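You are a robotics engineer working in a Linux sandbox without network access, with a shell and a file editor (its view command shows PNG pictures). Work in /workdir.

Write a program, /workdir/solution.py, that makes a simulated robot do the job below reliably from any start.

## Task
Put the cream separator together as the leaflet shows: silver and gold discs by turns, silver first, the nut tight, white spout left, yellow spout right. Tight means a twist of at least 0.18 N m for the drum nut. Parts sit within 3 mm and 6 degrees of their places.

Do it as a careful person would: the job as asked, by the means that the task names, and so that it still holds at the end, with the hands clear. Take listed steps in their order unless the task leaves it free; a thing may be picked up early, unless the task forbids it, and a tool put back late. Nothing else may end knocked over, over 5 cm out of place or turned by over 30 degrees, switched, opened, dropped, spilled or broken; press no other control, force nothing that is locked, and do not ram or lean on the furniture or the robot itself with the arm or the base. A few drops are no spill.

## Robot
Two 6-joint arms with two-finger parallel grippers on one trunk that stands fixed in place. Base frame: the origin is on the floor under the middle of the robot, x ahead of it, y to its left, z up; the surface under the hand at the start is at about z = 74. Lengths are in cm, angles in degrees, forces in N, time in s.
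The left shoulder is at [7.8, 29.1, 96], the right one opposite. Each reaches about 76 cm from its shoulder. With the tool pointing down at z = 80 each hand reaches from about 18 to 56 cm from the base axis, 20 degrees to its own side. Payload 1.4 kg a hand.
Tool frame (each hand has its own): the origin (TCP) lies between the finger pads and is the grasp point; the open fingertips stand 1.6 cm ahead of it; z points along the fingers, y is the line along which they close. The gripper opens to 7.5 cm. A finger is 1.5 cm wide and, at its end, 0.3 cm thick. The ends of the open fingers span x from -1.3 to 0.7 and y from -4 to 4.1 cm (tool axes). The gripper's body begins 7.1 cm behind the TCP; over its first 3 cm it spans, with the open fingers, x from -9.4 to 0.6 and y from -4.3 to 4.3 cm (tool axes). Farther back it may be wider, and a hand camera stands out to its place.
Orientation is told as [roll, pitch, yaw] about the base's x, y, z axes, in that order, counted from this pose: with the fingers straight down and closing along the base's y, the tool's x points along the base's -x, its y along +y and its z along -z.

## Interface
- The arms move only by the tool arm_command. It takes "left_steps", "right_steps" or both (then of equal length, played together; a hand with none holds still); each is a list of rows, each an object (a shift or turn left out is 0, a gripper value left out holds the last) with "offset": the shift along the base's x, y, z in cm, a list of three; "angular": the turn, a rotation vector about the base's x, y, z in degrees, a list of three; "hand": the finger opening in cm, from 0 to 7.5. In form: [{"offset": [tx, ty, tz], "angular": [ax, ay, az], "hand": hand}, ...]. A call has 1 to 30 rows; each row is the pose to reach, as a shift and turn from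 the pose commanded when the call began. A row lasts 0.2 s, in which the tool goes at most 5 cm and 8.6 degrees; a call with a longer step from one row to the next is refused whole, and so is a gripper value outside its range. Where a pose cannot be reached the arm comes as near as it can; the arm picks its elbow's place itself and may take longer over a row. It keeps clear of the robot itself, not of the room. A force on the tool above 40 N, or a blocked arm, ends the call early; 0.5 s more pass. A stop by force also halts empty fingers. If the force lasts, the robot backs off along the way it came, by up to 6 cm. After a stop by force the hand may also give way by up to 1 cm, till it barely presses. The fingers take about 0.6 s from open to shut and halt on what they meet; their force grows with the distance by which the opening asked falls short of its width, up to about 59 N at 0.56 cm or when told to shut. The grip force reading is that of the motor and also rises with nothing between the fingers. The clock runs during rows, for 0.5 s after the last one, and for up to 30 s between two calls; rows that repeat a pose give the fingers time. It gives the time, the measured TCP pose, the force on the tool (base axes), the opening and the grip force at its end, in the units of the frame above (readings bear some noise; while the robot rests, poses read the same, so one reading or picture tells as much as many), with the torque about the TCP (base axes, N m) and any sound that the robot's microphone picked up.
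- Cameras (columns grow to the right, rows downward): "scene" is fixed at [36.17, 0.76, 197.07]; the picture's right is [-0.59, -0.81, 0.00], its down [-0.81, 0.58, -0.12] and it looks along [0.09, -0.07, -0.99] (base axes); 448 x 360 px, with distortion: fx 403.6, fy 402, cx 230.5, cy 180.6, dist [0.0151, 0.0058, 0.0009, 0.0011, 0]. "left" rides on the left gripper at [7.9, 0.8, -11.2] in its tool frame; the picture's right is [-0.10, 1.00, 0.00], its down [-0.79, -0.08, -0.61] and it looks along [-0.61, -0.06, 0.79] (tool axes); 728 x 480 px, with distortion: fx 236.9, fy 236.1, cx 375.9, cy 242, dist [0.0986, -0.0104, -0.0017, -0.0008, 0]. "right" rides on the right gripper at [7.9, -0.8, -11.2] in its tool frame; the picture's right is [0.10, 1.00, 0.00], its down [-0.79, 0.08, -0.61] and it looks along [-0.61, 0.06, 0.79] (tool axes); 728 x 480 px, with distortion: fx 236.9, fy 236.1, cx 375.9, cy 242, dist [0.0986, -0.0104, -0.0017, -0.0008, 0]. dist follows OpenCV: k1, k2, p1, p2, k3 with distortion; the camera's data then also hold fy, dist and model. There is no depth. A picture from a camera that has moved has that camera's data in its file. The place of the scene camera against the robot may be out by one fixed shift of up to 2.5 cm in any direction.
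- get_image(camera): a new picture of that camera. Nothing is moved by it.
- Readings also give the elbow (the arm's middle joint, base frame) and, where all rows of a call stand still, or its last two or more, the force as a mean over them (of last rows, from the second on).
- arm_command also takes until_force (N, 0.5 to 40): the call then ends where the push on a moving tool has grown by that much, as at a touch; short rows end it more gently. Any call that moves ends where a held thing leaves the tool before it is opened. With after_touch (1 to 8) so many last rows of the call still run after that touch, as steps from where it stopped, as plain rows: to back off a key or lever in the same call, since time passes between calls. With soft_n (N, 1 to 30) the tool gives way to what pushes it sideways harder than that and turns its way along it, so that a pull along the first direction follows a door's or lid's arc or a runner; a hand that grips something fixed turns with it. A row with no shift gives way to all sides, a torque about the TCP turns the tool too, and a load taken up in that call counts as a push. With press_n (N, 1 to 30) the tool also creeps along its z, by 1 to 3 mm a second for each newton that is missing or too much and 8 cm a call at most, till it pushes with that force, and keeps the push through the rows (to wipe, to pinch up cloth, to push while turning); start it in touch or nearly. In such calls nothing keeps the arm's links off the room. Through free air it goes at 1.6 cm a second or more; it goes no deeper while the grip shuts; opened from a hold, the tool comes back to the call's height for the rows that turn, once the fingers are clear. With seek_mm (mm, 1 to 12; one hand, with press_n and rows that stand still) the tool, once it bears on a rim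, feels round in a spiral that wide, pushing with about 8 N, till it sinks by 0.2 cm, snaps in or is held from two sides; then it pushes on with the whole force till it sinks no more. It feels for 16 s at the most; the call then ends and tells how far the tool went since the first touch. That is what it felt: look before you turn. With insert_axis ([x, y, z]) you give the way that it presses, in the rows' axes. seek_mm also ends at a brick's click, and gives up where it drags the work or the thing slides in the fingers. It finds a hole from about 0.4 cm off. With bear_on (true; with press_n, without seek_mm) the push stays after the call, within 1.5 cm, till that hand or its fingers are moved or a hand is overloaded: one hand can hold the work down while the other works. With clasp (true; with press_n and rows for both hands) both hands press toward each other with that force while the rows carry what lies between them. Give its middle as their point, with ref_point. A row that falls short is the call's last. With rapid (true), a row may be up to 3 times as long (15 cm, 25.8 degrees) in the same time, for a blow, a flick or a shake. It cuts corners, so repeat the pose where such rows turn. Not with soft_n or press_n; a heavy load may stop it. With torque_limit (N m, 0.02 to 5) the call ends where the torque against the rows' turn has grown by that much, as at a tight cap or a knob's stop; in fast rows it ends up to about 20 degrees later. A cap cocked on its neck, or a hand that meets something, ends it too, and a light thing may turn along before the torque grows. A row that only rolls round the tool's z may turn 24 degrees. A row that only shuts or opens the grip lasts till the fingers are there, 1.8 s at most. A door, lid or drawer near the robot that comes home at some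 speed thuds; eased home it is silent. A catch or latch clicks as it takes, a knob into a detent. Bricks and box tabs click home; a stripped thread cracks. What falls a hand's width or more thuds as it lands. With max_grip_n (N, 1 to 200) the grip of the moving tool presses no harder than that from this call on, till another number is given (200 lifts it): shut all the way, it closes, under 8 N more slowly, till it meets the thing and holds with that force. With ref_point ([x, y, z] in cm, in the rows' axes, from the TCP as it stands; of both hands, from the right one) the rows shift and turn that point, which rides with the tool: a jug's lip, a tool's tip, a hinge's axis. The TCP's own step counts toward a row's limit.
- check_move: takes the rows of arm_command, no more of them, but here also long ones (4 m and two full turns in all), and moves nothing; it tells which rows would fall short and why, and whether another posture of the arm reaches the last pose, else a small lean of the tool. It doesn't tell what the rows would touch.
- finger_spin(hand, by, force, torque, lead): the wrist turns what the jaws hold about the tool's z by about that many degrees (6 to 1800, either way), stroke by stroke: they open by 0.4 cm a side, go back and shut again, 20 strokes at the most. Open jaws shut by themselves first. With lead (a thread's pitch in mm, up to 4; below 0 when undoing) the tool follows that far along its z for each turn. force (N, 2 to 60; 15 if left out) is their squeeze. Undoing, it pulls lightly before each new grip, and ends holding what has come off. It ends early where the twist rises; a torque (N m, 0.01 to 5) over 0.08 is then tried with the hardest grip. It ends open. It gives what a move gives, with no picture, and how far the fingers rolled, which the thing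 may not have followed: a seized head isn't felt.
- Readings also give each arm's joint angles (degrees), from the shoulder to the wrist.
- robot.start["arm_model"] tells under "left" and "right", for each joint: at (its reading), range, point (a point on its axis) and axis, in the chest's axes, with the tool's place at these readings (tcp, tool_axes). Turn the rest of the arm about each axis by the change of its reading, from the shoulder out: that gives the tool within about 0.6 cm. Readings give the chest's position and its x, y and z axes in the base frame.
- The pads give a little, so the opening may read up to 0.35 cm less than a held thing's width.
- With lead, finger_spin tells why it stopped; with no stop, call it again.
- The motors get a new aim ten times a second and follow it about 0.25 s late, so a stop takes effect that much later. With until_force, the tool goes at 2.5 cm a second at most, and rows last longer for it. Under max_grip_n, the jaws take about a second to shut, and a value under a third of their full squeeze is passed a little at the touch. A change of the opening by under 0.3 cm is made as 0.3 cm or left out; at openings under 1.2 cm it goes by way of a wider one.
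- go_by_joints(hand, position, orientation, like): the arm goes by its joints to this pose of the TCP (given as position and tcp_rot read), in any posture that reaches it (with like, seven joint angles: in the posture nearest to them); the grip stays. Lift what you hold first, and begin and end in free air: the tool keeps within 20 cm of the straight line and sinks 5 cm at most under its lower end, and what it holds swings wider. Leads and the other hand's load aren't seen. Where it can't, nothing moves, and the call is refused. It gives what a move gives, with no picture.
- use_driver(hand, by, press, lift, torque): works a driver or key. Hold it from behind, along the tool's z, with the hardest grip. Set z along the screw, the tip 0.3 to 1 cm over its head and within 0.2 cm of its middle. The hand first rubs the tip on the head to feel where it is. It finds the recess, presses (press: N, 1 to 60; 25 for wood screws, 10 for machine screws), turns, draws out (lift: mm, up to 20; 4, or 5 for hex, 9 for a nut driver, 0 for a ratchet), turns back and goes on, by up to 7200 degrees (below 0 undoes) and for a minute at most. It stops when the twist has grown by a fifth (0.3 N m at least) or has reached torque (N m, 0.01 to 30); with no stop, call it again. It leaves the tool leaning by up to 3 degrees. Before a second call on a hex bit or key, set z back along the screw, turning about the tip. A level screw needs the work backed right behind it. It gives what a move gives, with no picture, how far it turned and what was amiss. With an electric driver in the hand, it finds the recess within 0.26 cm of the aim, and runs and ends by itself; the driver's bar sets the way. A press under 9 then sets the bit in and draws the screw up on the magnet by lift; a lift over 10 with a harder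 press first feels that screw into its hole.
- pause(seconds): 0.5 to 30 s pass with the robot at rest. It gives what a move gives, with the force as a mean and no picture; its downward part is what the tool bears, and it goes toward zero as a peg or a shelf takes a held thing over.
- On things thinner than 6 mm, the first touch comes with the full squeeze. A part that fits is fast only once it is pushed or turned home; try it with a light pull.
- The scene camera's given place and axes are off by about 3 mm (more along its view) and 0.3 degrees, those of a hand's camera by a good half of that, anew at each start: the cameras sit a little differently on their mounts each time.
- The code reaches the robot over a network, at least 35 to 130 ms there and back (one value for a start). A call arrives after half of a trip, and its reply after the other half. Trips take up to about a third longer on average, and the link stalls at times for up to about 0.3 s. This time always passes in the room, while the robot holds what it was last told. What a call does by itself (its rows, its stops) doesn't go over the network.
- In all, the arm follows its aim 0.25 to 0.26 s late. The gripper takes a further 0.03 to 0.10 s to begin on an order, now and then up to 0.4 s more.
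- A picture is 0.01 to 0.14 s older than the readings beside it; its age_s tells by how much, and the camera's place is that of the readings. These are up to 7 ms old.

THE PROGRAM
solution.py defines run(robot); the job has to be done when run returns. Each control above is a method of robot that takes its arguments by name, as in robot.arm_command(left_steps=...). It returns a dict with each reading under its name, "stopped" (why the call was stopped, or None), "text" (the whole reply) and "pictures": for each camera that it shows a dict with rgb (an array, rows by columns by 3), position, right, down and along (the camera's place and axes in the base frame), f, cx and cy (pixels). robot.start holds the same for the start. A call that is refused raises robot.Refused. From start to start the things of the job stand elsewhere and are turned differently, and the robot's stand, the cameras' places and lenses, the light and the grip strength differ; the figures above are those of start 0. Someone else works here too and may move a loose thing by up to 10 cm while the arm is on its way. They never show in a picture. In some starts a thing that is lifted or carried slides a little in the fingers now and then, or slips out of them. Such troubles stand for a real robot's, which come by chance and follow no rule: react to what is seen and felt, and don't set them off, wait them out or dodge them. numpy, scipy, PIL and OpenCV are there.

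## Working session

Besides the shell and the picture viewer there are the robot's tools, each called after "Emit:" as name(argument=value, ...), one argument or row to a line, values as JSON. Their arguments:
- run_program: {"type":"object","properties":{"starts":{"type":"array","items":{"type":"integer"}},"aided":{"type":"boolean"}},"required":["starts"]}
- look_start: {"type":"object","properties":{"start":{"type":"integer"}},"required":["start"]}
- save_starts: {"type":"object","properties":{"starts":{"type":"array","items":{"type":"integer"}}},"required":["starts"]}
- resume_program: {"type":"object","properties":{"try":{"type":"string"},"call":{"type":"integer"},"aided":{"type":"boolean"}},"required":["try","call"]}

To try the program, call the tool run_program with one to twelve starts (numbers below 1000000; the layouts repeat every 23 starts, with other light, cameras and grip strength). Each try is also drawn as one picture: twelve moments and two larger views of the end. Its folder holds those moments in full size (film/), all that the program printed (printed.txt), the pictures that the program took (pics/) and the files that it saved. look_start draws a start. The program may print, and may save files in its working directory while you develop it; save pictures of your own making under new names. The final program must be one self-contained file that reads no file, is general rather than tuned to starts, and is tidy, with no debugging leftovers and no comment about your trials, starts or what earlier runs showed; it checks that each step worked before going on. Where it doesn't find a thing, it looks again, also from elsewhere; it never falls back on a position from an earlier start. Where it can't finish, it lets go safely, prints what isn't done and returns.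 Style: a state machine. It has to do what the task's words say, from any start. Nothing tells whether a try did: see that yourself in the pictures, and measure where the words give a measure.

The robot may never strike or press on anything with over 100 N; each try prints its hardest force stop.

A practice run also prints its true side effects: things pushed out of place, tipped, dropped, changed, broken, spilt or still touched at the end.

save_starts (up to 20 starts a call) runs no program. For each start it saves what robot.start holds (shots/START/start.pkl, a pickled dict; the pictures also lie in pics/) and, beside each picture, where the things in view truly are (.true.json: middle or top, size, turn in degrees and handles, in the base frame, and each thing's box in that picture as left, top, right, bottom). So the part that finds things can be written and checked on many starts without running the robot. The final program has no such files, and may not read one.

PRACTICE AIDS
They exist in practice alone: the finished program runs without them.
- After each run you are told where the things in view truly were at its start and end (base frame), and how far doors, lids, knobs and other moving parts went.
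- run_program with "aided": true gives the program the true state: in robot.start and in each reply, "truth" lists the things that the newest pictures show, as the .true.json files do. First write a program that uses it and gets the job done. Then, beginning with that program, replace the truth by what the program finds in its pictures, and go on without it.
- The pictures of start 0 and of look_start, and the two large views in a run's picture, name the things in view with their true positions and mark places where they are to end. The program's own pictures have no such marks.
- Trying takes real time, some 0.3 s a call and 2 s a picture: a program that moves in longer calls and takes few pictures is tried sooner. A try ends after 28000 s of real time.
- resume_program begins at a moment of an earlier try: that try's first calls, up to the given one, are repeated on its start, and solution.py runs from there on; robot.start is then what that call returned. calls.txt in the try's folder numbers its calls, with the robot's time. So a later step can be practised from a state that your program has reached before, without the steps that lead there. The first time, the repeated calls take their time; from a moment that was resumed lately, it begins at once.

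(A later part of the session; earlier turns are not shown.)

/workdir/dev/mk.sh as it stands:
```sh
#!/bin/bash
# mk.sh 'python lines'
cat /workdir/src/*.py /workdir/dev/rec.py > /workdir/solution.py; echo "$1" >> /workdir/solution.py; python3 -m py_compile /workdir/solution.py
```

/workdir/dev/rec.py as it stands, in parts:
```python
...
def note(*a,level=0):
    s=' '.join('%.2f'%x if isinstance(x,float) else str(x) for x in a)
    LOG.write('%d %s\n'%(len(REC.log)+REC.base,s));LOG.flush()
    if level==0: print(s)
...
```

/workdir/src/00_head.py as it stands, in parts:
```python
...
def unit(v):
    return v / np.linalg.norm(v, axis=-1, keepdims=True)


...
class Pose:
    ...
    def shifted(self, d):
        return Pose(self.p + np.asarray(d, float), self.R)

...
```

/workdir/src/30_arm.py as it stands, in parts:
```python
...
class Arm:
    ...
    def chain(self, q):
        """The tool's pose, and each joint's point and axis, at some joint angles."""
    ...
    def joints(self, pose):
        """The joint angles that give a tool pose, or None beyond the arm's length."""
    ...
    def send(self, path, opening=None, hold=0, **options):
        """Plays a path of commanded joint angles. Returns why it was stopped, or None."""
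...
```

```bash
cd /workdir; cat src/40_survey.py src/50_plan.py
```

```text
# ---------------------------------------------------------------- finding the parts, and calibrating the arms on them

class Thing:
    """A part and where it is believed to be."""

    def __init__(self, kind, pose):
        self.kind, self.shape, self.pose = kind, SHAPES[kind], pose
        self.sightings = []

    @property
    def body(self):
        return self.shape, self.pose

    def overlaps(self, shape, pose):
        """Whether another body would stand in the same place."""
        return np.linalg.norm((pose(shape.middle) - self.pose(self.shape.middle))[:2]) < 0.8 * (shape.radius + self.shape.radius)


class Sighting:
    """A part's pose as one picture shows it, kept in the camera's frame."""

    def __init__(self, kind, fit):
        self.kind, self.view = kind, fit.view
        self.local = fit.view.pose.inverse() * fit.pose
        axes = np.kron(np.eye(2), fit.view.pose.R)
        self.information = axes.T @ fit.information @ axes
        self.worth = (fit.match - 0.35) * np.sqrt(fit.weight)

    @property
    def pose(self):
        return self.view.pose * self.local


def hiders_of(view, pose, things):
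    """The bodies that may stand between the camera and a place."""
    sight = pose.p - view.pose.p
    near = []
    for thing in things:
        to = thing.pose(thing.shape.middle) - view.pose.p
        nearest = to - sight * np.clip(to @ sight / (sight @ sight), 0, 1)
        if np.linalg.norm(nearest) < thing.shape.radius + thing.shape.height / 2 + 5:
            near.append(thing.body)
    return near


def convincing(fit, shape, least=0.45):
    colour = fit.view.share(shape.colour, fit.pose(shape.skin(60)))[0]
    return fit.match > least and fit.weight > 12 and fit.shown > 0.4 and colour > 0.3


def detect(view, kind, known, rough=False, rests=None, area=WORK_AREA):
    """Sightings of one kind of part in a picture, apart from the places of known things."""
    shape, found = SHAPES[kind], []
    for rest in rests or [Pose(UP * REST[kind])]:
        peaks = colour_peaks(view, shape, rest, area, 40)
        peaks = [p for p in peaks if not any(t.overlaps(shape, p) for t in known)]
        for guess in peaks[:COUNTS[kind] + (2 if rough else 6)]:
            hiders = hiders_of(view, guess, known)
            guess, score = align(view, shape, guess, 0.7 + 0.15 * shape.radius, 2.5 if rough else 1.0, hiders)
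            if score < 0.1:
                continue
            fits = [Fit(view, [(shape, Pose())], guess, spread(1.5, 1.5, 6), hiders, blurs=blurs)
                    for blurs in ((2, 1.3, 0.9, 0.8), (5, 3.5, 2.5, 1.8, 1.3, 0.9, 0.8))]
            fit = max(fits, key=lambda f: f.match)
            if convincing(fit, shape) and abs(fit.pose.p[2] - rest.p[2]) < (3.5 if rough else 1.5):
                found.append(Sighting(kind, fit))
    return found


def gather(sightings, known=(), reach=4.0):
    """Groups sightings into things; of those that claim one place or exceed their number, the best seen stay."""
    groups = []
    for s in sorted(sightings, key=lambda s: -s.worth):
        near = [t for t in groups if t.kind == s.kind and np.linalg.norm(t.pose.p - s.pose.p) < reach]
        if not near:
            near = [Thing(s.kind, s.pose)]
            groups += near
        if all(other.view is not s.view for other in near[0].sightings):
            near[0].sightings.append(s)
    things = list(known)
    for t in sorted(groups, key=lambda t: -sum(s.worth for s in t.sightings)):
        if sum(o.kind == t.kind for o in things) < COUNTS[t.kind] and not any(o.overlaps(*t.body) for o in things):
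            things.append(t)
    return things[len(known):]


# How far each may be off: the joints' zeros, their flex, the arm's base, and the camera's place and turn on the hand.
ARM_DOUBT = np.r_[np.radians([0.4, 0.7, 0.9, 3, 1.5, 2]), np.radians([1e-3, 0.1, 0.15, 0.4, 1e-3, 1e-3]), [1.5] * 3,
                  [0.03] * 3, np.radians([0.2] * 3)]
TIP_DOUBT = 0.5
VIEW_DOUBT = np.r_[[0.06] * 3, np.radians([0.12] * 3)]


def error_slopes(arm, q, of_camera):
    """The true pose of the camera or of the tool, and its shift and turn per error of the arm."""
    tool, points, axes = arm.true_chain(q)
    pose = tool * arm.mount if of_camera else tool
    by_joint = np.vstack([np.cross(axes, pose.p - points).T, axes.T])
    return pose, np.hstack([by_joint, by_joint * arm.weight_torques(q), np.eye(6)[:, :3], of_camera * np.kron(np.eye(2), tool.R)])


def calibrate(arms, views, things, rounds=6):
    """Finds the arms' errors and the things' poses with which all sightings agree."""
    n = len(ARM_DOUBT)
    first_view, first_thing = n * len(arms), n * len(arms) + 6 * len(views)
    columns_of = {arm: n * i + np.arange(n) for i, arm in enumerate(arms)}
    columns_of |= {item: first_view + 6 * i + np.arange(6) for i, item in enumerate(views + things)}
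    prior = np.r_[np.tile(ARM_DOUBT, len(arms)), np.tile(VIEW_DOUBT, len(views)), np.full(6 * len(things), 10)] ** -2.0
    x, mounts = np.zeros(len(prior)), {arm: arm.mount for arm in arms}
    for arm in arms:
        x[columns_of[arm][:15]] = np.r_[arm.offsets, arm.flex, arm.shift]

    def add(columns, slope, weight, miss):
        H[np.ix_(columns, columns)] += slope.T @ weight @ slope
        pull[columns] -= slope.T @ weight @ miss

    for step in range(rounds + 1):
        H, pull, slopes = np.diag(prior), -prior * x, {}
        for arm in arms:
            arm.offsets, arm.flex, arm.shift, shift, twist = np.split(x[columns_of[arm]], [6, 12, 15, 18])
            arm.mount = Pose(mounts[arm].p + shift, turn(twist) @ mounts[arm].R)
            usual = np.mean([view.q for view in views if view.arm is arm], 0)
            tool, slope = error_slopes(arm, usual, False)
            add(columns_of[arm], slope[:3], np.eye(3) / TIP_DOUBT ** 2, tool.p - arm.chain(usual)[0].p)
        for view in views:
            camera, slope = error_slopes(view.arm, view.q, True)
            own = x[columns_of[view]]
            view.pose, slopes[view] = Pose(camera.p + own[:3], turn(own[3:]) @ camera.R), np.hstack([slope, np.eye(6)])
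        if step == rounds:
            return
        for thing in things:
            off = np.r_[0, 0, thing.pose.p[2] - REST[thing.kind], cross(UP, thing.pose.axis)]
            strange = (off[2] / 0.15) ** 2 + (off[3:] @ off[3:]) / np.radians(1.5) ** 2
            firm = np.r_[0, 0, 0.06 ** -2, [np.radians(0.5) ** -2] * 3] / (1 + strange * step / 3) ** 2
            add(columns_of[thing], np.eye(6), np.diag(firm), off)
            for s in thing.sightings:
                seen, axes = s.pose, np.kron(np.eye(2), s.view.pose.R)
                weight = axes @ s.information @ axes.T
                miss = np.r_[thing.pose.p - seen.p, cross(seen.axis, thing.pose.axis)]
                lever = np.block([[np.eye(3), np.cross(seen.p - s.view.pose.p, np.eye(3))], [np.zeros((3, 3)), np.eye(3)]])
                add(np.r_[columns_of[s.view.arm], columns_of[s.view], columns_of[thing]], np.hstack([-lever @ slopes[s.view], np.eye(6)]),
                    weight / (1 + miss @ weight @ miss / (12 if step else 3000)), miss)
        change = np.linalg.solve(H, pull)
        x[:first_thing] += change[:first_thing]
        for thing in things:
            d = change[columns_of[thing]]
            thing.pose = Pose(thing.pose.p + d[:3], turn(d[3:]) @ thing.pose.R)


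def refit(view, thing, others, doubt, reach=0.0, turned=False):
    """A known thing fitted anew in a picture, or None where the picture doesn't show it."""
    middle = thing.pose(thing.shape.middle)
    if view.share(thing.shape.colour, thing.pose(thing.shape.skin(30)))[1] < 0.4:
        return None
    hiders = hiders_of(view, thing.pose, [t for t in others if t is not thing])
    guess = align(view, thing.shape, thing.pose, reach, reach, hiders)[0] if reach else thing.pose
    fit = Fit(view, [(thing.shape, Pose())], guess, doubt, hiders, turned)
    return fit if convincing(fit, thing.shape, 0.4) and np.linalg.norm(middle - view.pose.p) < 32 + 4 * thing.shape.radius else None


def fuse(fits):
    """The pose on which the fits in several pictures agree."""
    first = fits[0].pose
    weights = [np.linalg.inv(fit.doubt + spread(0.1, 0.1, 0.2, 0.2)) for fit in fits]
    offs = [np.r_[fit.pose.p - first.p, turn_vector(fit.pose.R @ first.R.T)] for fit in fits]
    step = np.linalg.solve(sum(weights), sum(w @ off for w, off in zip(weights, offs)))
    return Pose(first.p + step[:3], turn(step[3:]) @ first.R)


def find_turn(views, thing, others):
    """Turns a thing about its axis to where its spout, crank or marks show. Returns how clear that is."""
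    turns = np.arange(0, thing.shape.period, 3.0)
    scores = sum(turn_scores(view, thing.shape, pose, turns, hiders_of(view, pose, [t for t in others if t is not thing]))
                 for view, pose in views)
    best = turns[scores.argmax()]
    thing.pose = thing.pose * Pose(R=spin(best))
    return scores.max() - scores[abs(wrap(turns - best, thing.shape.period)) > 15].max()


def work_out(arms, views):
    """All parts that some pictures show; the arms are calibrated on the way."""
    plain = ("gold", "silver", "neck", "hood", "yellow", "chamber", "float", "plug", "stand")
    sightings = [s for view in views for kind in plain for s in detect(view, kind, (), rough=True)]
    for reach in (4.0, 2.0):
        things = gather(sightings, reach=reach)
        calibrate(arms, views, things)
    things = [t for t in things if len(t.sightings) > 1]
    for kind in SHAPES:
        if sum(t.kind == kind for t in things) < COUNTS[kind]:
            things += gather([s for view in views for s in detect(view, kind, things)], things, 2.0)
    for _ in range(2):
        for thing in things:
            fits = [refit(view, thing, things, spread(0.5, 0.5, 2)) for view in views]
            thing.sightings = [Sighting(thing.kind, fit) for fit in fits if fit]
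        calibrate(arms, views, things, 4)
    for thing in things:
        if thing.shape.lines and thing.sightings:
            find_turn([(s.view, Pose(s.pose.p, thing.pose.R)) for s in thing.sightings], thing, things)
    return [t for t in things if t.sightings]


# ---------------------------------------------------------------- planning grips, ways and viewpoints

BACK_OFF = 6.0      # how far behind a grip the hand stops to look
LIFT = 2.8          # how far a part is lifted straight up
HOVER = 0.8         # how far over the stack a part is lined up
TILTS = range(0, 56, 5)


def gap(balls, bodies, floor=TRAY):
    """The least distance from some balls to the floor and to some bodies; exact up to 4 cm."""
    least = (balls[:, 2] - balls[:, 3]).min() - floor
    for shape, pose in bodies:
        near = balls[np.linalg.norm(balls[:, :3] - pose(shape.middle), axis=1) - balls[:, 3] < shape.extent + 4]
        if len(near):
            least = min(least, (shape.distance(pose.inverse()(near[:, :3])) - near[:, 3]).min())
    return least


def backed(tool, distance):
    return tool.shifted(-distance * tool.axis)


def grip_pose(pinch, azimuth, tilt, side):
    """The tool's pose in a part's frame, leaning toward an azimuth, with the wedge of each finger centred on the pinch."""
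    t, depth = np.radians(tilt), pinch.level - pinch.tip
    corner = np.array([1.6 * np.sin(t) - 0.55 * np.cos(t), 0, -1.6 * np.cos(t) - 0.55 * np.sin(t)])
    ahead = (1.1 * np.cos(t) - depth * np.tan(t) + (depth - 1.1 * np.sin(t)) * np.tan(np.radians(42) - t)) / 2
    return Pose(R=spin(azimuth)) * Pose([-ahead, side * pinch.offset, pinch.tip] - corner, tool_axes(0, tilt))


def ease(arm, tools, opening, bodies, floor=TRAY, load=None):
    """How comfortably the arm takes some tool poses: (the least gap, a score), or None if it can't."""
    readings = []
    for tool in tools:
        readings.append(arm.solve(tool))
        if readings[-1] is None:
            return None
    balls = np.vstack([arm.balls(q, opening, False) for q in readings])
    least = gap(balls, bodies, floor)
    room = min(arm.room(q) for q in readings)
    twist = max(abs(np.degrees(q[4]) - 90) + 0.3 * abs(np.degrees(q[5])) for q in readings)
    return least, 4 * min(least, 0.8) + 0.15 * min(room, 10) - 0.02 * twist


def plan_setting(arm, step, hold, axis, bodies):
    """The best turn about the stack's axis for setting a part down that is held so: (score, turn), or None."""
    pinch, options = PINCHES[step.kind], []
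    period = SHAPES[step.kind].period
    turns = np.arange(0, 360, 10) if step.turn is None else step.turn + np.arange(0, 360, period)
    for angle in turns:
        tools = [axis * Pose(UP * height, spin(angle)) * hold.inverse() for height in (step.entry + HOVER, step.seat + step.drop)]
        found = ease(arm, tools + [backed(tools[1], 3)], pinch.width + 1.0, bodies)
        if found and found[0] > 0:
            options.append((found[1], angle))
    return max(options, default=None)


def plan_grip(arm, thing, step, axis, bodies, others):
    """The best grip with which a part can be both taken and set on the stack, as the tool's pose in the part's frame, or None."""
    pinch, options = PINCHES[thing.kind], []
    floor = min(TRAY, thing.pose.p[2] - 0.3 * angle_between(UP, thing.pose.axis))
    for tilt, side in itertools.product(TILTS, (-1, 1) if pinch.offset else (1,)):
        takes = []
        for lean in range(-80, 81, 10):
            grip = grip_pose(pinch, arm.outward(thing.pose.p) + lean - thing.pose.yaw, tilt, side)
            tool = thing.pose * grip
            found = ease(arm, [tool.shifted(LIFT * UP), tool, backed(tool, BACK_OFF / 2), backed(tool, BACK_OFF)], pinch.opening, bodies, floor)
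            if found and found[0] > 0.05:
                takes.append((found[1] - abs(tilt - 15) / 40, grip))
        takes.sort(key=lambda take: -take[0])
        for score, grip in takes[:1 if step.turn is None else None]:
            setting = plan_setting(arm, step, grip.inverse(), axis, others)
            if setting:
                options.append((score + setting[0], grip))
    return max(options, key=lambda option: option[0], default=(0, None))[1]


def plan_way(arm, goal, bodies):
    """Readings that lead to a goal clear of some bodies: straight, or with the arm raised at the shoulder."""
    ends = [gap(arm.balls(q), bodies) for q in (arm.q, goal)]
    best = (-np.inf, None)
    for first, last in sorted(itertools.product(range(0, 41, 8), repeat=2), key=lambda pair: sum(pair) + max(pair)):
        corners = [arm.q, arm.q - np.radians([0, first, 0, 0, 0, 0]), goal - np.radians([0, last, 0, 0, 0, 0]), goal]
        if min(arm.room(q) for q in corners[1:3]) < -2.5:
            continue
        path = [q for a, b in zip(corners, corners[1:]) for q in arm.steps(a, b, 2.0)]
        spare = np.inf
        for i, q in enumerate(path):
            wanted = min(2.5, ends[0] - 0.3 + 0.35 * i, ends[1] - 0.3 + 0.35 * (len(path) - 1 - i))
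            spare = min(spare, gap(arm.balls(q), bodies) - wanted)
            if spare < min(best[0], 0):
                break
        if spare > best[0]:
            best = spare, [b for a, b in zip(corners, corners[1:]) if abs(b - a).max() > 0] or [goal]
        if spare >= 0:
            break
    if best[0] < -1.2:
        raise Trouble(f"no clear way for the {arm.hand} arm")
    return best[1]


def plan_vantage(arm, points, bodies, distance=22.0, swing=0.0, rise=40.0):
    """Readings at which the hand's camera sees some points, from about a given way round and up."""
    middle = np.mean(points, 0)
    grid = np.array(list(itertools.product(range(-45, 46, 15), range(10, 71, 10), (1, 1.2, 1.45), range(-45, 46, 15), range(0, 51, 10))))
    bearing, pitch, far, pan, tilt = grid.T
    a, b = np.radians(arm.outward(middle) + bearing), np.radians(pitch)
    eyes = middle - (far * distance)[:, None] * np.c_[np.cos(a) * np.cos(b), np.sin(a) * np.cos(b), -np.sin(b)]
    axes = Rotation.from_euler("yz", np.c_[-tilt, np.degrees(a) + pan], degrees=True).as_matrix() @ TOOL_DOWN
    pixels = arm.lens.project((points - eyes[:, None]) @ axes @ arm.mount.R)
    score = 8 * arm.lens.sees(pixels).mean(1) - (abs(bearing - swing) + abs(pitch - rise) + 0.4 * abs(pan)) / 30 - 2 * far
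    score -= np.linalg.norm(pixels.clip(0, arm.lens.size).mean(1) - [arm.lens.centre[0], 130], axis=1) / 400
    for i in np.argsort(-score)[:2500]:
        q = arm.solve(Pose(eyes[i] - axes[i] @ arm.mount.p, axes[i]))
        if q is not None and gap(arm.balls(q), bodies) > 3:
            return q
    raise Trouble(f"the {arm.hand} hand finds no place to look from")


class Floor:
    """Where the stand can be: its flange on the bare table, and its crank clear of the parts."""

    ORIGIN, CELL, SIZE = np.array([15.0, -40.0]), 0.5, (140, 150)
    CRANK = np.array([(8.6, 0), (8.6, -3), (8.6, -6.3), (11, -6.3), (13.6, -6.3)])
    PIVOT = 5.6         # a sideways pull at the rim turns the stand about a point this far beyond its axis

    def __init__(self, views, stand):
        self.cells = np.dstack([*(self.ORIGIN[:, None, None] + self.CELL * np.indices(self.SIZE)), np.full(self.SIZE, TABLE + 0.4)])
        tones, back = [], stand.pose.inverse()
        for view in views:
            pixels = view.project(self.cells)
            seen = view.sees(pixels) & (unit(view.pose.p - self.cells)[..., 2] > 0.5)
            seen[seen] = ~stand.shape.hides(back(view.pose.p), back(self.cells[seen]))
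            tones.append(np.ma.array(view.lookup(view.tone, pixels)[..., 0], mask=~seen))
        tone = np.ma.median(np.ma.stack(tones), 0).filled(0)
        away = np.linalg.norm(self.cells - stand.pose.p, axis=2)
        taken = (tone < 0.7 * np.percentile(tone[(away > 8.5) & (away < 13)], 60)) & (away > 8.6)
        taken = cv2.morphologyEx(taken.astype(np.uint8), cv2.MORPH_OPEN, np.ones((4, 4), np.uint8), anchor=(-1, -1))
        self.bare = cv2.distanceTransform(1 - taken, cv2.DIST_L2, 5) * self.CELL - stand.shape.radius
        self.bare[self.cells[..., 0] > max(stand.pose.p[0], 52) + 2] = 0
        demerit = np.hypot(self.cells[..., 0] - 25, self.cells[..., 1] + 9) + 0.8 * np.clip(4 - self.bare, 0, 4)
        self.goal = self.cells.reshape(-1, 3)[np.argmin(demerit + 99 * ((self.bare < 1.2) | (self.cells[..., 0] < 34)))][:2]

    def at(self, image, places):
        return View.lookup(image.astype(np.float32), ((places - self.ORIGIN) / self.CELL)[..., ::-1])

    def room(self, places, yaws):
        """How much the stand has to spare at some places and turns."""
        c, s = np.cos(np.radians(yaws))[..., None], np.sin(np.radians(yaws))[..., None]
        crank = places[..., None, :] + np.stack([c * self.CRANK[:, 0] - s * self.CRANK[:, 1], s * self.CRANK[:, 0] + c * self.CRANK[:, 1]], -1)
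        return np.minimum(self.at(self.bare, places) - 0.8, self.at(self.clear, crank).min(-1) - 2.3)

    def chart(self, bodies):
        """Works out how much swinging leads to the goal from each place and turn, going round some bodies."""
        self.clear = np.min([shape.distance(pose.inverse()(self.cells + 5.6 * UP)) for shape, pose in bodies], 0)
        i, j, k = np.indices((36, 41, 36))
        toll = np.where(self.room(self.goal + np.stack([i - 4, j - 20], -1), 10.0 * k) > 0, 1.0, 6.0)
        self.far = np.full(toll.shape, 999.0)
        self.far[4, 20, 0] = 0
        for _ in range(60):
            for move in itertools.product((-1, 0, 1), repeat=3):
                shift, twist = np.hypot(*move[:2]), 1.2 * abs(move[2])
                self.far = np.minimum(self.far, np.roll(self.far, move, (0, 1, 2)) + toll * (max(shift, twist) + 0.35 * min(shift, twist)))

    def cost(self, places, yaws):
        return map_coordinates(self.far, [*(places - self.goal + (4, 20)).T, yaws / 10], order=1, mode="grid-wrap")

    def strokes(self, pose):
        """Swings by the rim, best first: the azimuth of the grip, and the stand's poses on the way.

        A straight pull at the rim would tip the stand, so each swing draws it only a little toward the grip."""
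        turns = np.r_[-52:-12:4, -12:13:1.5, 16:53:4]
        azimuth, angle, draw = (g.ravel() for g in np.meshgrid(np.arange(0, 360, 10), turns, np.linspace(0, 0.05, 3), indexing="ij"))
        swept = angle[:, None] * np.linspace(0, 1, 13)
        moves = (draw * abs(angle) + 1j * self.PIVOT * np.radians(angle))[:, None] / 12 * np.exp(1j * np.radians(azimuth[:, None] + swept))
        moves[:, 1:], moves[:, 0] = (moves[:, 1:] + moves[:, :-1]) / 2, 0
        places, yaws = pose.p[:2] + np.dstack([moves.real, moves.imag]).cumsum(1), pose.yaw + swept
        room = self.room(places[:, ::2], yaws[:, ::2])
        cost = self.cost(places[:, -1], yaws[:, -1]) + 999 * (room.min(1) < np.minimum(room[:, 0], 0) - 0.05)
        for i in np.argsort(cost)[:np.sum(cost < self.cost(places[:1, 0], yaws[:1, 0])[0] - 0.1)]:
            yield azimuth[i], [Pose([*p, pose.p[2]], spin(yaw)) for p, yaw in zip(places[i], yaws[i])]


def plan_stroke(arms, floor, stand, bodies):
    """The best pull that an arm can make: (arm, grip in the stand's frame, the stand's poses), or None."""
    pinch = PINCHES["stand"]
    for azimuth, poses in floor.strokes(stand.pose):
        options = []
        for arm, side in itertools.product(arms, (-1, 1)):
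            lean = azimuth - 90 * side
            if abs(wrap(lean - arm.outward(stand.pose.p))) > 80:
                continue
            for tilt in range(5, 46, 8):
                grip = grip_pose(pinch, lean - stand.pose.yaw, tilt, side)
                tools = [poses[-1] * grip, poses[0] * grip, poses[6] * grip] + [backed(p * grip, BACK_OFF) for p in (poses[0], poses[-1])]
                found = ease(arm, tools, pinch.opening, bodies)
                if found and found[0] > 1.5 and min(arm.room(arm.solve(tool)) for tool in tools[:3]) > 4:
                    if ease(arm, tools[1:2], pinch.opening, [stand.body])[0] > -0.05:
                        options.append((found[1] - tilt / 15, arm, grip))
        if options:
            return *max(options, key=lambda option: option[0])[1:], poses
    return None
```

```bash
cd /workdir; ls runs; cat tmp/k5.py; cat dev/pic.py; cat dev/last.sh; tail -70 runs/014*/log.txt
```

```text
002_start1
004_start0
005_start0
006_start0
007_start0
007_start10
007_start2
008_start0
008_start21
008_start25
009_start3
009_start8
010_start0
010_start1
010_start2
010_start3
010_start4
010_start5
011_start0
011_start11
012_start11
013_start11
014_start0
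exec(open('dev/lib.py').read())
run=sys.argv[1];lo,hi=int(sys.argv[2]),int(sys.argv[3])
d=pickle.load(open('runs/'+run+'/data.pkl','rb'))
class R: start=d['start']
h='left';a=Arm(R,h);cmd=a.read_pose(d['start']);qp=cp=a.q
for i,(n,k,r) in enumerate(d['log']):
    if n=='arm_command' and k.get(h+'_steps'):
        row=k[h+'_steps'][-1];cmd=Pose(cmd.p+row['offset'],turn(np.radians(row['angular']))@cmd.R)
        q=a.joints(a.read_pose(r));c=a.joints(cmd)
        if lo<=i+1<=hi: print(i+1,len(k[h+'_steps']),'dc',np.degrees(c-cp),'dq',np.degrees(q-qp),'lag',np.degrees(q-c))
        qp,cp=q,c
import sys,pickle,cv2,numpy as np,glob
# pic.py run idx,.. [scale cols x0,y0,x1,y1] : pictures with fitted traces
d=pickle.load(open(glob.glob('/workdir/runs/'+sys.argv[1]+'*/data.pkl')[0],'rb'))
A=sys.argv+[None]*5
idx=[int(x) for x in A[2].split(',')];sc=float(A[3] or 1);cols=int(A[4] or 2);box=[int(x) for x in (A[5] or '0,0,728,330').split(',')]
ims=[]
for i in idx:
    p=d['pics'][i];im=p['pic']['rgb'][:,:,::-1]
    if im.shape[1]!=728: im=np.pad(im,((0,120),(0,280),(0,0)))
    im=cv2.resize((255*(im[box[1]:box[3],box[0]:box[2]]/255.)**.8).astype(np.uint8),None,fx=sc,fy=sc,interpolation=cv2.INTER_CUBIC)
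    F=p.get('fits',[]) if not A[6] else []
    for (m,px),c in zip(F[-3:],[(255,0,255),(0,255,0),(255,255,0)]):
        for u in (px-box[:2]+.5)*sc-.5: cv2.circle(im,(int(u[0]*8),int(u[1]*8)),7,c,-1,cv2.LINE_AA,3)
    cv2.putText(im,'%d %s %s'%(i,p.get('state',''),[float(f[0]) for f in F[-3:]]),(5,16),0,0.5,(0,255,0),2);ims.append(im)
while len(ims)%cols: ims.append(ims[0]*0)
cv2.imwrite('/workdir/tmp/a.png',np.vstack([np.hstack(ims[i:i+cols]) for i in range(0,len(ims),cols)]))
#!/bin/bash
d=$(ls -d /workdir/runs/*|tail -1); echo $d; cut -c1-${1:-200} $d/printed.txt
281   low 15.70 [ 0.04  0.01 15.68] [-0.1 -0.2 -0.1]
282   low 14.50 [ 0.08 -0.   14.67] [ 0.1 -0.1  0.8]
283   low 13.30 [-0.06 -0.13 13.48] [-0.5  0.8  1. ]
284   low 12.16 [ 0.07 -0.05 12.36] [-0.2 -0.6 -0.1]
284 lowered silver [ 0.07 -0.05 12.36] seat 10.96
284 STATE let_go 2 pic 60
287 STATE check 3 pic 60
288   stack [-0.04 -0.19 -0.15] lean 0.6 m 0.57 w 442 [0.02 0.02 0.03]
288 placed silver [-0.05  0.1  11.37] lean 3.9 yaw -50 m 0.67
288 STATE choose 3 pic 61
288 pick gold left [36.53 42.52 76.16] tilt 20.00
288 STATE pick 3 pic 61
291   seen gold [0.11 0.08 0.21] m 0.77 lean 0.3
296   seen gold [-0.05  0.07 -0.02] m 0.77 lean 0.2
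297   at grip [-0.19 -0.08 -0.24] None
298   width 5.49
301   in hand [0.25 0.01 0.11] [ 0.26  0.5  -0.09] m 0.72 w 106 [0.07 0.03 0.04 0.52 0.73 1.99]
301 STATE carry 3 pic 64
303 STATE line_up 3 pic 64
304   in hand [-0.04  0.04  0.03] [-1.08 -0.25  0.38] m 0.65 w 106 [0.05 0.07 0.05 0.72 0.57 1.99]
304   stack [-0.06  0.2  -0.22] lean 0.5 m 0.58 w 344 [0.03 0.03 0.04]
304   lined [-0.25  0.15 -0.23] lean 1.84
309   in hand [ 0.03  0.02 -0.02] [-0.63  0.36  0.21] m 0.61 w 106 [0.05 0.07 0.05 0.72 0.57 1.99]
309   stack [-0.09 -0.01 -0.24] lean 0.6 m 0.59 w 346 [0.03 0.03 0.04]
309   lined [-0.05  0.22 -0.36] lean 1.32
314   in hand [-0.02 -0.03  0.02] [ 0.83 -0.43 -0.29] m 0.61 w 107 [0.05 0.07 0.05 0.7  0.57 1.99]
314   stack [ 0.01 -0.   -0.24] lean 0.4 m 0.59 w 341 [0.03 0.04 0.04]
314   lined [-0.01 -0.02 -0.24] lean 0.95
318 STATE lower 3 pic 67
319   low 19.30 [ 0.08 -0.02 19.67] [ 2.2 -1.5  1.2]
320   low 18.10 [ 0.17 -0.04 18.52] [ 1.3 -1.8  0.3]
321   low 16.90 [ 0.08 -0.1  17.01] [ 0.9 -0.4  2. ]
322   low 15.70 [-0.09 -0.09 16.14] [-1.8 -0.8  0.3]
323   low 14.50 [ 0.08  0.04 14.65] [-1.3  0.7  1.5]
324   low 13.30 [-0.03 -0.02 13.47] [-1.6  1.1  1. ]
325   low 12.90 [-0.05 -0.06 13.01] [ 0.   0.2 -0.2]
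326   low 12.51 [ 0.03  0.01 12.66] [-1.3  1.3  0.8]
326 lowered gold [ 0.03  0.01 12.66] seat 11.31
326 STATE let_go 3 pic 67
329 STATE check 4 pic 67
330   stack [-0.07 -0.19 -0.08] lean 0.5 m 0.56 w 436 [0.02 0.02 0.03]
330 placed gold [-0.02  0.1  11.76] lean 1.3 yaw -70 m 0.73
330 STATE choose 4 pic 68
330 pick silver left [54.37 25.42 76.09] tilt 20.00
330 STATE pick 4 pic 68
333   seen silver [-0.05 -0.08 -0.1 ] m 0.82 lean 0.5
336   seen silver [-0.03 -0.01  0.01] m 0.82 lean 0.2
337   at grip [ 0.07 -0.01  0.05] None
338   width 5.55
341   in hand [-0.11  0.03 -0.05] [-0.24 -0.06  0.09] m 0.68 w 108 [0.08 0.02 0.04 0.58 0.72 1.99]
341 STATE carry 4 pic 71
342 STATE line_up 4 pic 71
343   in hand [ 0.03  0.01 -0.01] [-0.23  0.52  0.08] m 0.71 w 108 [0.05 0.06 0.04 0.7  0.56 1.99]
343   stack [ 0.02  0.17 -0.26] lean 0.3 m 0.58 w 328 [0.03 0.04 0.04]
343   lined [ 0.   -0.03  0.13] lean 0.94
347 STATE lower 4 pic 72
348   low 19.30 [-0.11 -0.06 19.39] [ 2.1 -2.3 -0.3]
349   low 18.10 [-0.08 -0.1  18.04] [-0.1 -0.6  0.7]
350   low 16.90 [ 0.01 -0.07 17.02] [ 0.3 -2.3 -0.3]
351   low 15.70 [ 0.08 -0.02 15.55] [-0.8 -0.1  1. ]
352   low 14.50 [-0.06 -0.02 14.15] [ 0.1 -0.7 -0.6]
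353   low 13.30 [ 0.08  0.05 13.08] [-1.4  1.3 -0.1]
354   low 12.90 [ 0.04 -0.   12.8 ] [ 1.2 -1.4 -0.2]
355   low 12.86 [-0.1   0.05 12.56] [-2.1  1.7 -0.3]
355 lowered silver [-0.1   0.05 12.56] seat 11.66
355 STATE let_go 4 pic 72
358 STATE check 5 pic 72
359   stack [-0.2  -0.24 -0.08] lean 0.6 m 0.54 w 432 [0.02 0.02 0.03]
359 placed silver [ 0.06  0.13 11.49] lean 1.8 yaw -40 m 0.61
359 STATE choose 5 pic 73
```

View /workdir/start0/pics/000_scene.png

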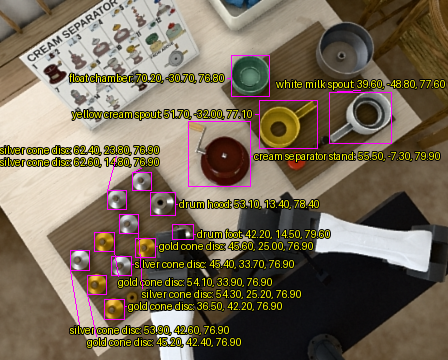

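```bash
cd /workdir; ls runs/014_start0 | tr '\n' ' ' | cut -c1-1500; echo; export OMP_NUM_THREADS=1; python3 tmp/k5.py 014_start0 290 358; cat dev/lib.py | head -40
```

```text
calls.txt ck_110.pkl ck_143.pkl ck_167.pkl ck_191.pkl ck_214.pkl ck_226.pkl ck_227.pkl ck_247.pkl ck_253.pkl ck_256.pkl ck_257.pkl ck_270.pkl ck_272.pkl ck_277.pkl ck_284.pkl ck_287.pkl ck_288.pkl ck_301.pkl ck_303.pkl ck_318.pkl ck_326.pkl ck_329.pkl ck_330.pkl ck_341.pkl ck_342.pkl ck_347.pkl ck_355.pkl ck_358.pkl ck_359.pkl ck_44.pkl ck_77.pkl data.pkl film film.png log.txt pics printed.txt solution.py 

290 2 dc [0. 0. 0. 0. 0. 0.] dq [-0.01  0.02 -0.03  0.01 -0.   -0.01] lag [ 0.23  0.33 -0.59  0.98  0.32  0.59]
292 5 dc [-0.61  7.64 -0.15 -5.76 -2.47 -0.13] dq [-0.58  6.91  0.6  -6.38 -1.98  0.02] lag [ 0.26 -0.41  0.16  0.36  0.81  0.74]
293 2 dc [-0.02 -1.09 -0.71  2.16  1.76 -0.14] dq [-0.11 -0.5  -0.84  1.33  0.43 -0.2 ] lag [ 0.17  0.18  0.03 -0.47 -0.52  0.67]
294 2 dc [ 0.09  1.21  0.13 -2.26  0.21  1.13] dq [ 0.09  0.84  0.07 -1.21  0.22  0.08] lag [ 0.17 -0.18 -0.04  0.59 -0.5  -0.38]
295 2 dc [ 0.   -1.43  0.06  2.04 -0.02 -0.02] dq [-0.06 -0.99 -0.06  0.94  0.11  0.04] lag [ 0.11  0.26 -0.16 -0.51 -0.37 -0.32]
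297 4 dc [-0.    7.57 -0.63 -7.48 -0.36 -1.18] dq [-0.03  6.99 -0.42 -6.07 -0.1  -0.32] lag [ 0.08 -0.32  0.05  0.9  -0.11  0.54]
298 2 dc [0. 0. 0. 0. 0. 0.] dq [-0.1   0.14 -0.19 -0.45  0.02 -0.19] lag [-0.02 -0.18 -0.14  0.44 -0.08  0.35]
299 4 dc [-0.17 -5.34 -1.62  7.51 -0.14  0.19] dq [ 0.03 -4.66 -1.81  6.57 -0.12 -0.07] lag [ 0.17  0.5  -0.33 -0.49 -0.06  0.09]
300 3 dc [ 0.   -0.25 -0.38  0.72  0.    0.  ] dq [-0.14 -0.44  0.02  0.42 -0.01 -0.04] lag [ 0.03  0.31  0.08 -0.8  -0.07  0.05]
302 30 dc [ 67.71  16.26 -73.    49.04   0.98   1.33] dq [ 67.68  15.99 -73.31  49.22   0.64   0.96] lag [-0.01  0.04 -0.23 -0.62 -0.42 -0.33]
303 7 dc [ 5.02  9.73 -5.41  3.63  0.04  0.07] dq [ 5.04  8.77 -3.66  3.19  0.25  0.2 ] lag [ 0.02 -0.92  1.52 -1.06 -0.2  -0.2 ]
305 2 dc [-0.88  0.54 -1.41  0.53 -2.9  -1.33] dq [-0.73  0.53 -1.31  0.19 -2.01 -0.6 ] lag [ 0.17 -0.92  1.62 -1.39  0.68  0.53]
306 2 dc [-0.08  0.01 -0.1   0.33 -0.06  1.23] dq [-0.14  0.36 -0.93  0.77 -0.24  0.15] lag [ 0.11 -0.57  0.8  -0.95  0.5  -0.54]
307 2 dc [ 0.12 -0.9   0.83 -1.98  1.31  0.01] dq [-0.01 -0.52  0.86 -0.94  0.22  0.09] lag [-0.02 -0.19  0.83  0.09 -0.59 -0.46]
308 2 dc [ 0.07  1.07 -0.03  2.05 -0.04 -1.07] dq [ 0.05  0.56  0.05  0.79  0.07 -0.15] lag [-0.04 -0.71  0.91 -1.16 -0.49  0.46]
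310 2 dc [-0.24 -1.69  0.75 -2.57 -1.81  1.17] dq [-0.1  -0.68  0.01 -0.72 -0.72  0.29] lag [ 0.1   0.3   0.18  0.68  0.6  -0.43]
311 2 dc [-0.07 -0.11  0.74 -0.3  -0.07 -1.25] dq [-0.12 -0.07  0.24 -0.28 -0.04 -0.12] lag [ 0.05  0.35 -0.32  0.71  0.63  0.7 ]
312 2 dc [ 0.12 -0.05  0.49 -0.03 -0.03 -0.06] dq [ 0.08 -0.34  1.49 -0.74 -0.2  -0.3 ] lag [ 0.01  0.06  0.68 -0.01  0.46  0.46]
313 2 dc [-0.03  1.19 -1.    1.54  1.12  1.31] dq [-0.05  0.73 -1.28  0.94  0.22  0.33] lag [-0.02 -0.4   0.4  -0.61 -0.44 -0.52]
315 2 dc [ 0.32  0.08 -0.72  0.6   0.96 -1.2 ] dq [ 0.26 -0.03 -0.23  0.25  0.82 -0.23] lag [-0.08 -0.52  0.88 -0.96 -0.58  0.45]
316 2 dc [ 0.06  0.11 -0.48  0.35  0.14  1.17] dq [ 0.02  0.43 -1.41  0.98  0.01  0.02] lag [-0.13 -0.2  -0.04 -0.33 -0.71 -0.69]
317 2 dc [ 0.05 -1.21  0.93 -2.18  0.13  0.08] dq [ 0.17 -0.66  0.86 -1.21  0.38  0.54] lag [ 0.    0.35 -0.11  0.64 -0.47 -0.23]
318 2 dc [-0.19  1.24  0.07  2.12 -1.37 -1.53] dq [-0.15  0.37  0.9   0.43 -0.46 -0.53] lag [ 0.04 -0.52  0.72 -1.04  0.44  0.77]
319 2 dc [ 0.07 -1.53  2.96 -4.6   1.34  1.14] dq [ 0.09 -0.85  2.59 -2.85  0.55  0.18] lag [ 0.06  0.16  0.35  0.71 -0.35 -0.19]
320 4 dc [-0.02 -0.35  3.33 -2.99 -1.12 -1.06] dq [-0.07 -0.54  3.59 -3.36 -0.16 -0.45] lag [ 0.01 -0.04  0.61  0.34  0.61  0.43]
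321 4 dc [ 0.08  0.76  2.97 -2.83  0.    1.08] dq [ 0.11  0.3   2.84 -2.74  0.01  0.29] lag [ 0.04 -0.5   0.48  0.43  0.61 -0.36]
322 3 dc [-0.06 -0.41  2.66 -2.7   0.    0.01] dq [-0.02 -0.07  2.07 -1.8  -0.41  0.26] lag [ 0.08 -0.16 -0.1   1.34  0.2  -0.11]
323 4 dc [ 0.04  0.64  2.4  -2.59  1.13 -1.06] dq [-0.18  0.21  3.02 -3.23  0.04 -0.45] lag [-0.14 -0.59  0.52  0.69 -0.88  0.5 ]
324 3 dc [ 0.04  0.33  2.16 -2.5   0.    1.08] dq [ 0.19  0.48  1.84 -2.12  0.17  0.18] lag [ 0.01 -0.44  0.19  1.07 -0.72 -0.4 ]
325 2 dc [-0.03  0.14  0.67 -0.81 -0.56  0.  ] dq [ 0.02  0.09  0.91 -1.1  -0.06  0.11] lag [ 0.05 -0.5   0.43  0.78 -0.22 -0.29]
326 2 dc [-0.03  0.15  0.63 -0.78  0.56 -0.53] dq [-0.08  0.35  0.14 -0.29  0.08 -0.08] lag [ 0.   -0.29 -0.06  1.28 -0.71  0.16]
327 1 dc [-0.01 -0.22 -0.78  1.55 -0.59 -0.08] dq [-0.   -0.04 -0.21  0.25 -0.1  -0.  ] lag [ 0.01 -0.1   0.51 -0.02 -0.22  0.24]
328 2 dc [0. 0. 0. 0. 0. 0.] dq [ 0.02 -0.09  0.13 -0.14  0.01  0.02] lag [ 0.03 -0.2   0.64 -0.16 -0.21  0.26]
329 8 dc [-0.09 -6.1  -1.39  7.76 -0.03 -0.09] dq [-0.04 -5.6  -1.77  7.37 -0.01 -0.03] lag [ 0.09  0.31  0.26 -0.54 -0.19  0.31]
331 21 dc [-44.46   2.86  19.78 -23.59   1.52  -1.06] dq [-44.39   2.56  19.37 -22.57   1.46  -0.93] lag [ 0.16 -0.   -0.15  0.48 -0.25  0.44]
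332 2 dc [0. 0. 0. 0. 0. 0.] dq [ 0.11  0.04 -0.   -0.04  0.    0.01] lag [ 0.27  0.04 -0.15  0.44 -0.24  0.45]
334 5 dc [-0.06  4.74 -1.51 -3.19 -1.05  1.17] dq [-0.26  4.35 -0.82 -3.51 -0.32  0.22] lag [ 0.07 -0.35  0.54  0.11  0.48 -0.49]
335 2 dc [ 0.2   0.34 -0.68  2.44 -0.04  0.2 ] dq [ 0.18  0.34 -0.79  1.36 -0.12  0.45] lag [ 0.05 -0.35  0.43 -0.96  0.4  -0.24]
337 4 dc [-0.08  4.34 -1.29 -5.36 -0.09 -1.33] dq [-0.02  4.4  -1.53 -3.68 -0.12 -0.58] lag [ 0.11 -0.29  0.19  0.72  0.38  0.51]
338 2 dc [0. 0. 0. 0. 0. 0.] dq [-0.05  0.    0.43 -0.74 -0.06 -0.14] lag [ 0.06 -0.29  0.62 -0.02  0.32  0.37]
339 4 dc [-0.02 -3.8  -1.34  5.45  0.48  0.07] dq [-0.13 -3.16 -1.73  4.69  0.02  0.07] lag [-0.04  0.35  0.23 -0.78 -0.14  0.37]
340 3 dc [-0.   -0.48 -0.41  0.69 -0.   -0.  ] dq [ 0.05 -0.16 -1.05  1.51 -0.01 -0.05] lag [ 0.    0.68 -0.41  0.03 -0.15  0.31]
342 29 dc [ 45.2   -1.97 -30.    33.07   1.74   4.07] dq [ 45.1   -3.07 -29.3   32.54   1.5    3.4 ] lag [-0.1  -0.43  0.29 -0.49 -0.39 -0.35]
344 2 dc [-0.42 -1.68  1.71 -2.85 -1.76 -1.2 ] dq [-0.36 -0.88  1.28 -1.63 -0.96 -0.54] lag [-0.04  0.37 -0.14  0.74  0.41  0.31]
345 2 dc [ 0.    1.    0.43  1.86 -0.01  1.47] dq [-0.1   0.11  1.37  0.12 -0.3   0.67] lag [-0.14 -0.52  0.79 -1.01  0.11 -0.49]
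346 2 dc [ 0.11 -0.01 -0.94  0.2   1.12 -1.34] dq [ 0.19  0.47 -1.41  0.85  0.47 -0.39] lag [-0.06 -0.05  0.32 -0.35 -0.55  0.46]
347 2 dc [-0.15 -0.9   0.48 -2.2  -1.3   1.19] dq [-0.13 -0.42  0.06 -0.95 -0.31  0.15] lag [-0.04  0.43 -0.09  0.9   0.44 -0.58]
348 3 dc [ 0.12 -0.54  4.01 -2.81  1.27 -0.55] dq [ 0.28 -1.07  4.78 -3.4   0.39 -0.01] lag [ 0.12 -0.1   0.68  0.3  -0.44 -0.04]
349 3 dc [-0.06  0.64  3.18 -2.92 -1.12  0.01] dq [-0.06  0.27  2.54 -2.52 -0.19  0.04] lag [ 0.11 -0.46  0.04  0.71  0.49 -0.01]
350 3 dc [ 0.01 -0.97  2.85 -2.78  0.    0.01] dq [-0.17 -0.35  2.99 -2.94 -0.18  0.03] lag [-0.06  0.15  0.18  0.54  0.31  0.01]
351 3 dc [ 0.04  1.    2.56 -2.66  1.13 -0.53] dq [ 0.02  0.4   2.61 -2.8   0.23 -0.17] lag [-0.08 -0.45  0.23  0.4  -0.59  0.37]
352 3 dc [ 0.01  0.24  2.32 -2.56 -1.12  1.08] dq [-0.    0.53  2.21 -2.35 -0.28  0.38] lag [-0.1  -0.16  0.13  0.61  0.26 -0.33]
353 2 dc [ 0.01  0.38  2.1  -2.47  1.13 -1.06] dq [-0.08  0.24  2.06 -2.5   0.14 -0.46] lag [-0.18 -0.29  0.1   0.57 -0.73  0.28]
354 1 dc [ 0.04 -0.3   0.65 -0.81  0.    1.07] dq [ 0.09 -0.09  0.83 -0.94  0.03  0.08] lag [-0.13 -0.08  0.27  0.44 -0.69 -0.71]
355 1 dc [-0.03  0.47  0.06  1.46 -0.56  0.  ] dq [ 0.02  0.2   0.14  0.06 -0.14  0.21] lag [-0.09 -0.34  0.34 -0.96 -0.27 -0.51]
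356 1 dc [-0.01 -0.32  0.43 -1.09 -0.15 -0.46] dq [ 0.11  0.08 -0.25  0.17  0.    0.01] lag [ 0.04  0.05 -0.34  0.3  -0.12 -0.04]
357 2 dc [0. 0. 0. 0. 0. 0.] dq [-0.03  0.09 -0.15  0.06 -0.01 -0.03] lag [ 0.01  0.14 -0.49  0.36 -0.13 -0.06]
358 8 dc [ 0.04 -6.07 -1.3   7.73  0.01  0.04] dq [-0.01 -5.64 -0.72  6.76 -0.01 -0.01] lag [-0.05  0.57  0.1  -0.62 -0.15 -0.11]
import pickle,json,sys,glob,time,os
for f in sorted(glob.glob('/workdir/src/*.py')): exec(compile(open(f).read(),f,'exec'))
np.set_printoptions(suppress=True,linewidth=200,precision=2)
NAMES={'cream separator stand':'stand','drum foot':'foot','silver cone disc':'silver','gold cone disc':'gold','blue neck disc':'neck','drum hood':'hood','white milk spout':'white','yellow cream spout':'yellow','float chamber':'chamber'}
def conv(t):
    k=NAMES[t['name']];p=np.array(t['centre'],float);p[2]=t['foot_top_z'][0];y=t['yaw']
    if k=='white': y+=180
    if k=='stand': y+=90
    if k in('white','yellow'): p-=3.85*level(y)
    if k=='stand': p-=3.0*level(y)
    return [k,Pose(p,spin(y)),t]
def truth(s):
    T={}
    for c in ['scene','left','right']:
        for t in json.load(open(f'/workdir/shots/{s}/pics/000_{c}.true.json'))['things']: T[tuple(t['centre'])]=t
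    return [conv(t) for t in T.values()]
def loadviews(run):
    d=pickle.load(open(run+'/data.pkl','rb'));V=[]
    for p in d['pics']:
        h=p['cam'];v=View(p['pic'],h if h!='scene' else None,p['read'].get(h+'_grip_width'));v.hand=h;v.read=p['read'];v.given=v.pose;V.append(v)
    return V,d
def aimed(v,X,rad,S,traces=(),gam=0.7):
    C=v.pose.p;d=np.array(X)-C;D=np.linalg.norm(d);z=d/D
    x=unit(np.cross(z,UP));y=np.cross(z,x)
    g=(np.arange(S)-S/2+.5)/(S/2)*rad/D;a,b=np.meshgrid(g,g)
    m=v.project(C+z+a[...,None]*x+b[...,None]*y).astype(np.float32)
    im=cv2.remap(v.rgb[:,:,::-1].copy(),m,None,cv2.INTER_CUBIC);im=(255*(im/255.)**gam).astype(np.uint8)
    for P in traces:
        c=(P-C)@np.array([x,y,z]).T;uv=c[:,:2]/c[:,2:]*D/rad*S/2+S/2-.5
        for u in uv: cv2.circle(im,(int(u[0]*8),int(u[1]*8)),7,(255,0,255),-1,cv2.LINE_AA,3)
    return im
def sheet(ims,cols=4,name='/workdir/tmp/a.png'):
    ims=list(ims);cols=min(cols,len(ims))
    while len(ims)%cols: ims.append(ims[0]*0)
    cv2.imwrite(name,np.vstack([np.hstack(ims[i:i+cols]) for i in range(0,len(ims),cols)]))
def label(im,t): cv2.putText(im,str(t),(4,16),0,0.5,(0,255,0),2);return im
def replay(run,n=None):
    d=pickle.load(open(run+'/data.pkl','rb'))
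    class R: start=d['start']
    arms={h:Arm(R,h) for h in('left','right')};V=[]
```

```bash
cd /workdir; cat > tmp/h1.py <<'EOF'
RESUME=("014_start0",303)
def HOOK(j):
    a=j.arm
    def st():
        note('q',np.degrees(a.q))
        base=a.sent.copy();P=a.chain(base)[0];pts=a.chain(base)[1]
        weak=unit(pts[3]-pts[1]);note('weak',weak)
        for name,dither in(('plain',0),('dither',0.5),('dither1',1.0)):
            out=[]
            for s in list(np.arange(0,-0.65,-0.06))+list(np.arange(-0.6,0.01,0.06)):
                c=a.joints(P.shifted(s*weak));d=np.radians([0,0,0,0,0,dither])
                a.send([c+d,c-d,c+d,c] if dither else [c])
                R=a.chain(a.q)[0];out.append(np.r_[s,(R.p-P.p)@weak-s,np.degrees(a.q-c)])
            note(name+'\n',np.array(out),level=1)
    j.state=st
EOF
dev/mk.sh "$(cat tmp/h1.py)"
```

```text
(no output)
```

Emit:
resume_program(
  try="014_start0",
  call=303,
)

```text
start 0: the program ran to its end; ended at 530 s after 66 calls; force stops 0; side effects: sep disc1 is still touched; picture: runs/015_start0/film.png
truly, at the start (base frame, cm): cream separator stand middle [55.5, -7.3, 79.9], turned -55.0 degrees; drum foot middle [42.2, 14.5, 79.6], turned -104.0 degrees; silver cone disc middle [45.4, 33.7, 76.9], turned -89.0 degrees; gold cone disc middle [36.5, 42.2, 76.9], turned -89.0 degrees; silver cone disc middle [62.6, 14.8, 76.9], turned -89.0 degrees; gold cone disc middle [54.1, 33.9, 76.9], turned -89.0 degrees; silver cone disc middle [53.9, 42.6, 76.9], turned -89.0 degrees; gold cone disc middle [45.6, 25.0, 76.9], turned -89.0 degrees; silver cone disc middle [62.4, 23.8, 76.9], turned -89.0 degrees; gold cone disc middle [45.2, 42.4, 76.9], turned -89.0 degrees; silver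 cone disc middle [54.3, 25.2, 76.9], turned -89.0 degrees; blue neck disc middle [31.0, 21.7, 76.0], turned -44.0 degrees; drum hood middle [53.1, 13.4, 78.4], turned 119.0 degrees; white milk spout middle [39.6, -48.8, 77.6], turned -90.0 degrees; yellow cream spout middle [51.7, -32.0, 77.1], turned -90.0 degrees; float chamber middle [70.2, -30.7, 76.8], turned -22.0 degrees
truly, at the end (base frame, cm): cream separator stand middle [39.9, -8.3, 79.9], turned -91.0 degrees; drum foot middle [36.9, -8.3, 88.8], turned -90.0 degrees; silver cone disc middle [36.9, -8.2, 85.9], turned -142.0 degrees; gold cone disc middle [36.9, -8.4, 95.1], turned -160.0 degrees; silver cone disc middle [62.6, 14.8, 76.9], turned -89.0 degrees; gold cone disc middle [54.1, 33.9, 76.9], turned -89.0 degrees; silver cone disc middle [53.9, 42.6, 76.9], turned -89.0 degrees; gold cone disc middle [45.6, 25.0, 76.9], turned -89.0 degrees; silver cone disc middle [62.4, 23.8, 76.9], turned -89.0 degrees; gold cone disc middle [45.2, 42.4, 76.9], turned -89.0 degrees; silver cone disc middle [54.3, 25.2, 76.9], turned -89.0 degrees; blue neck disc middle [31.0, 21.7, 76.0], turned -44.0 degrees; drum hood middle [53.1, 13.4, 78.4], turned 119.0 degrees; white milk spout middle [39.6, -48.8, 77.6], turned -90.0 degrees; yellow cream spout middle [51.7, -32.0, 77.1], turned -90.0 degrees; float chamber middle [70.2, -30.7, 76.8], turned -22.0 degrees
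q [51.04 43.36 51.42 66.61 91.39 -0.31]
weak [ 0.55 -0.69  0.47]
calls 66 pics 0 cpu 1
```

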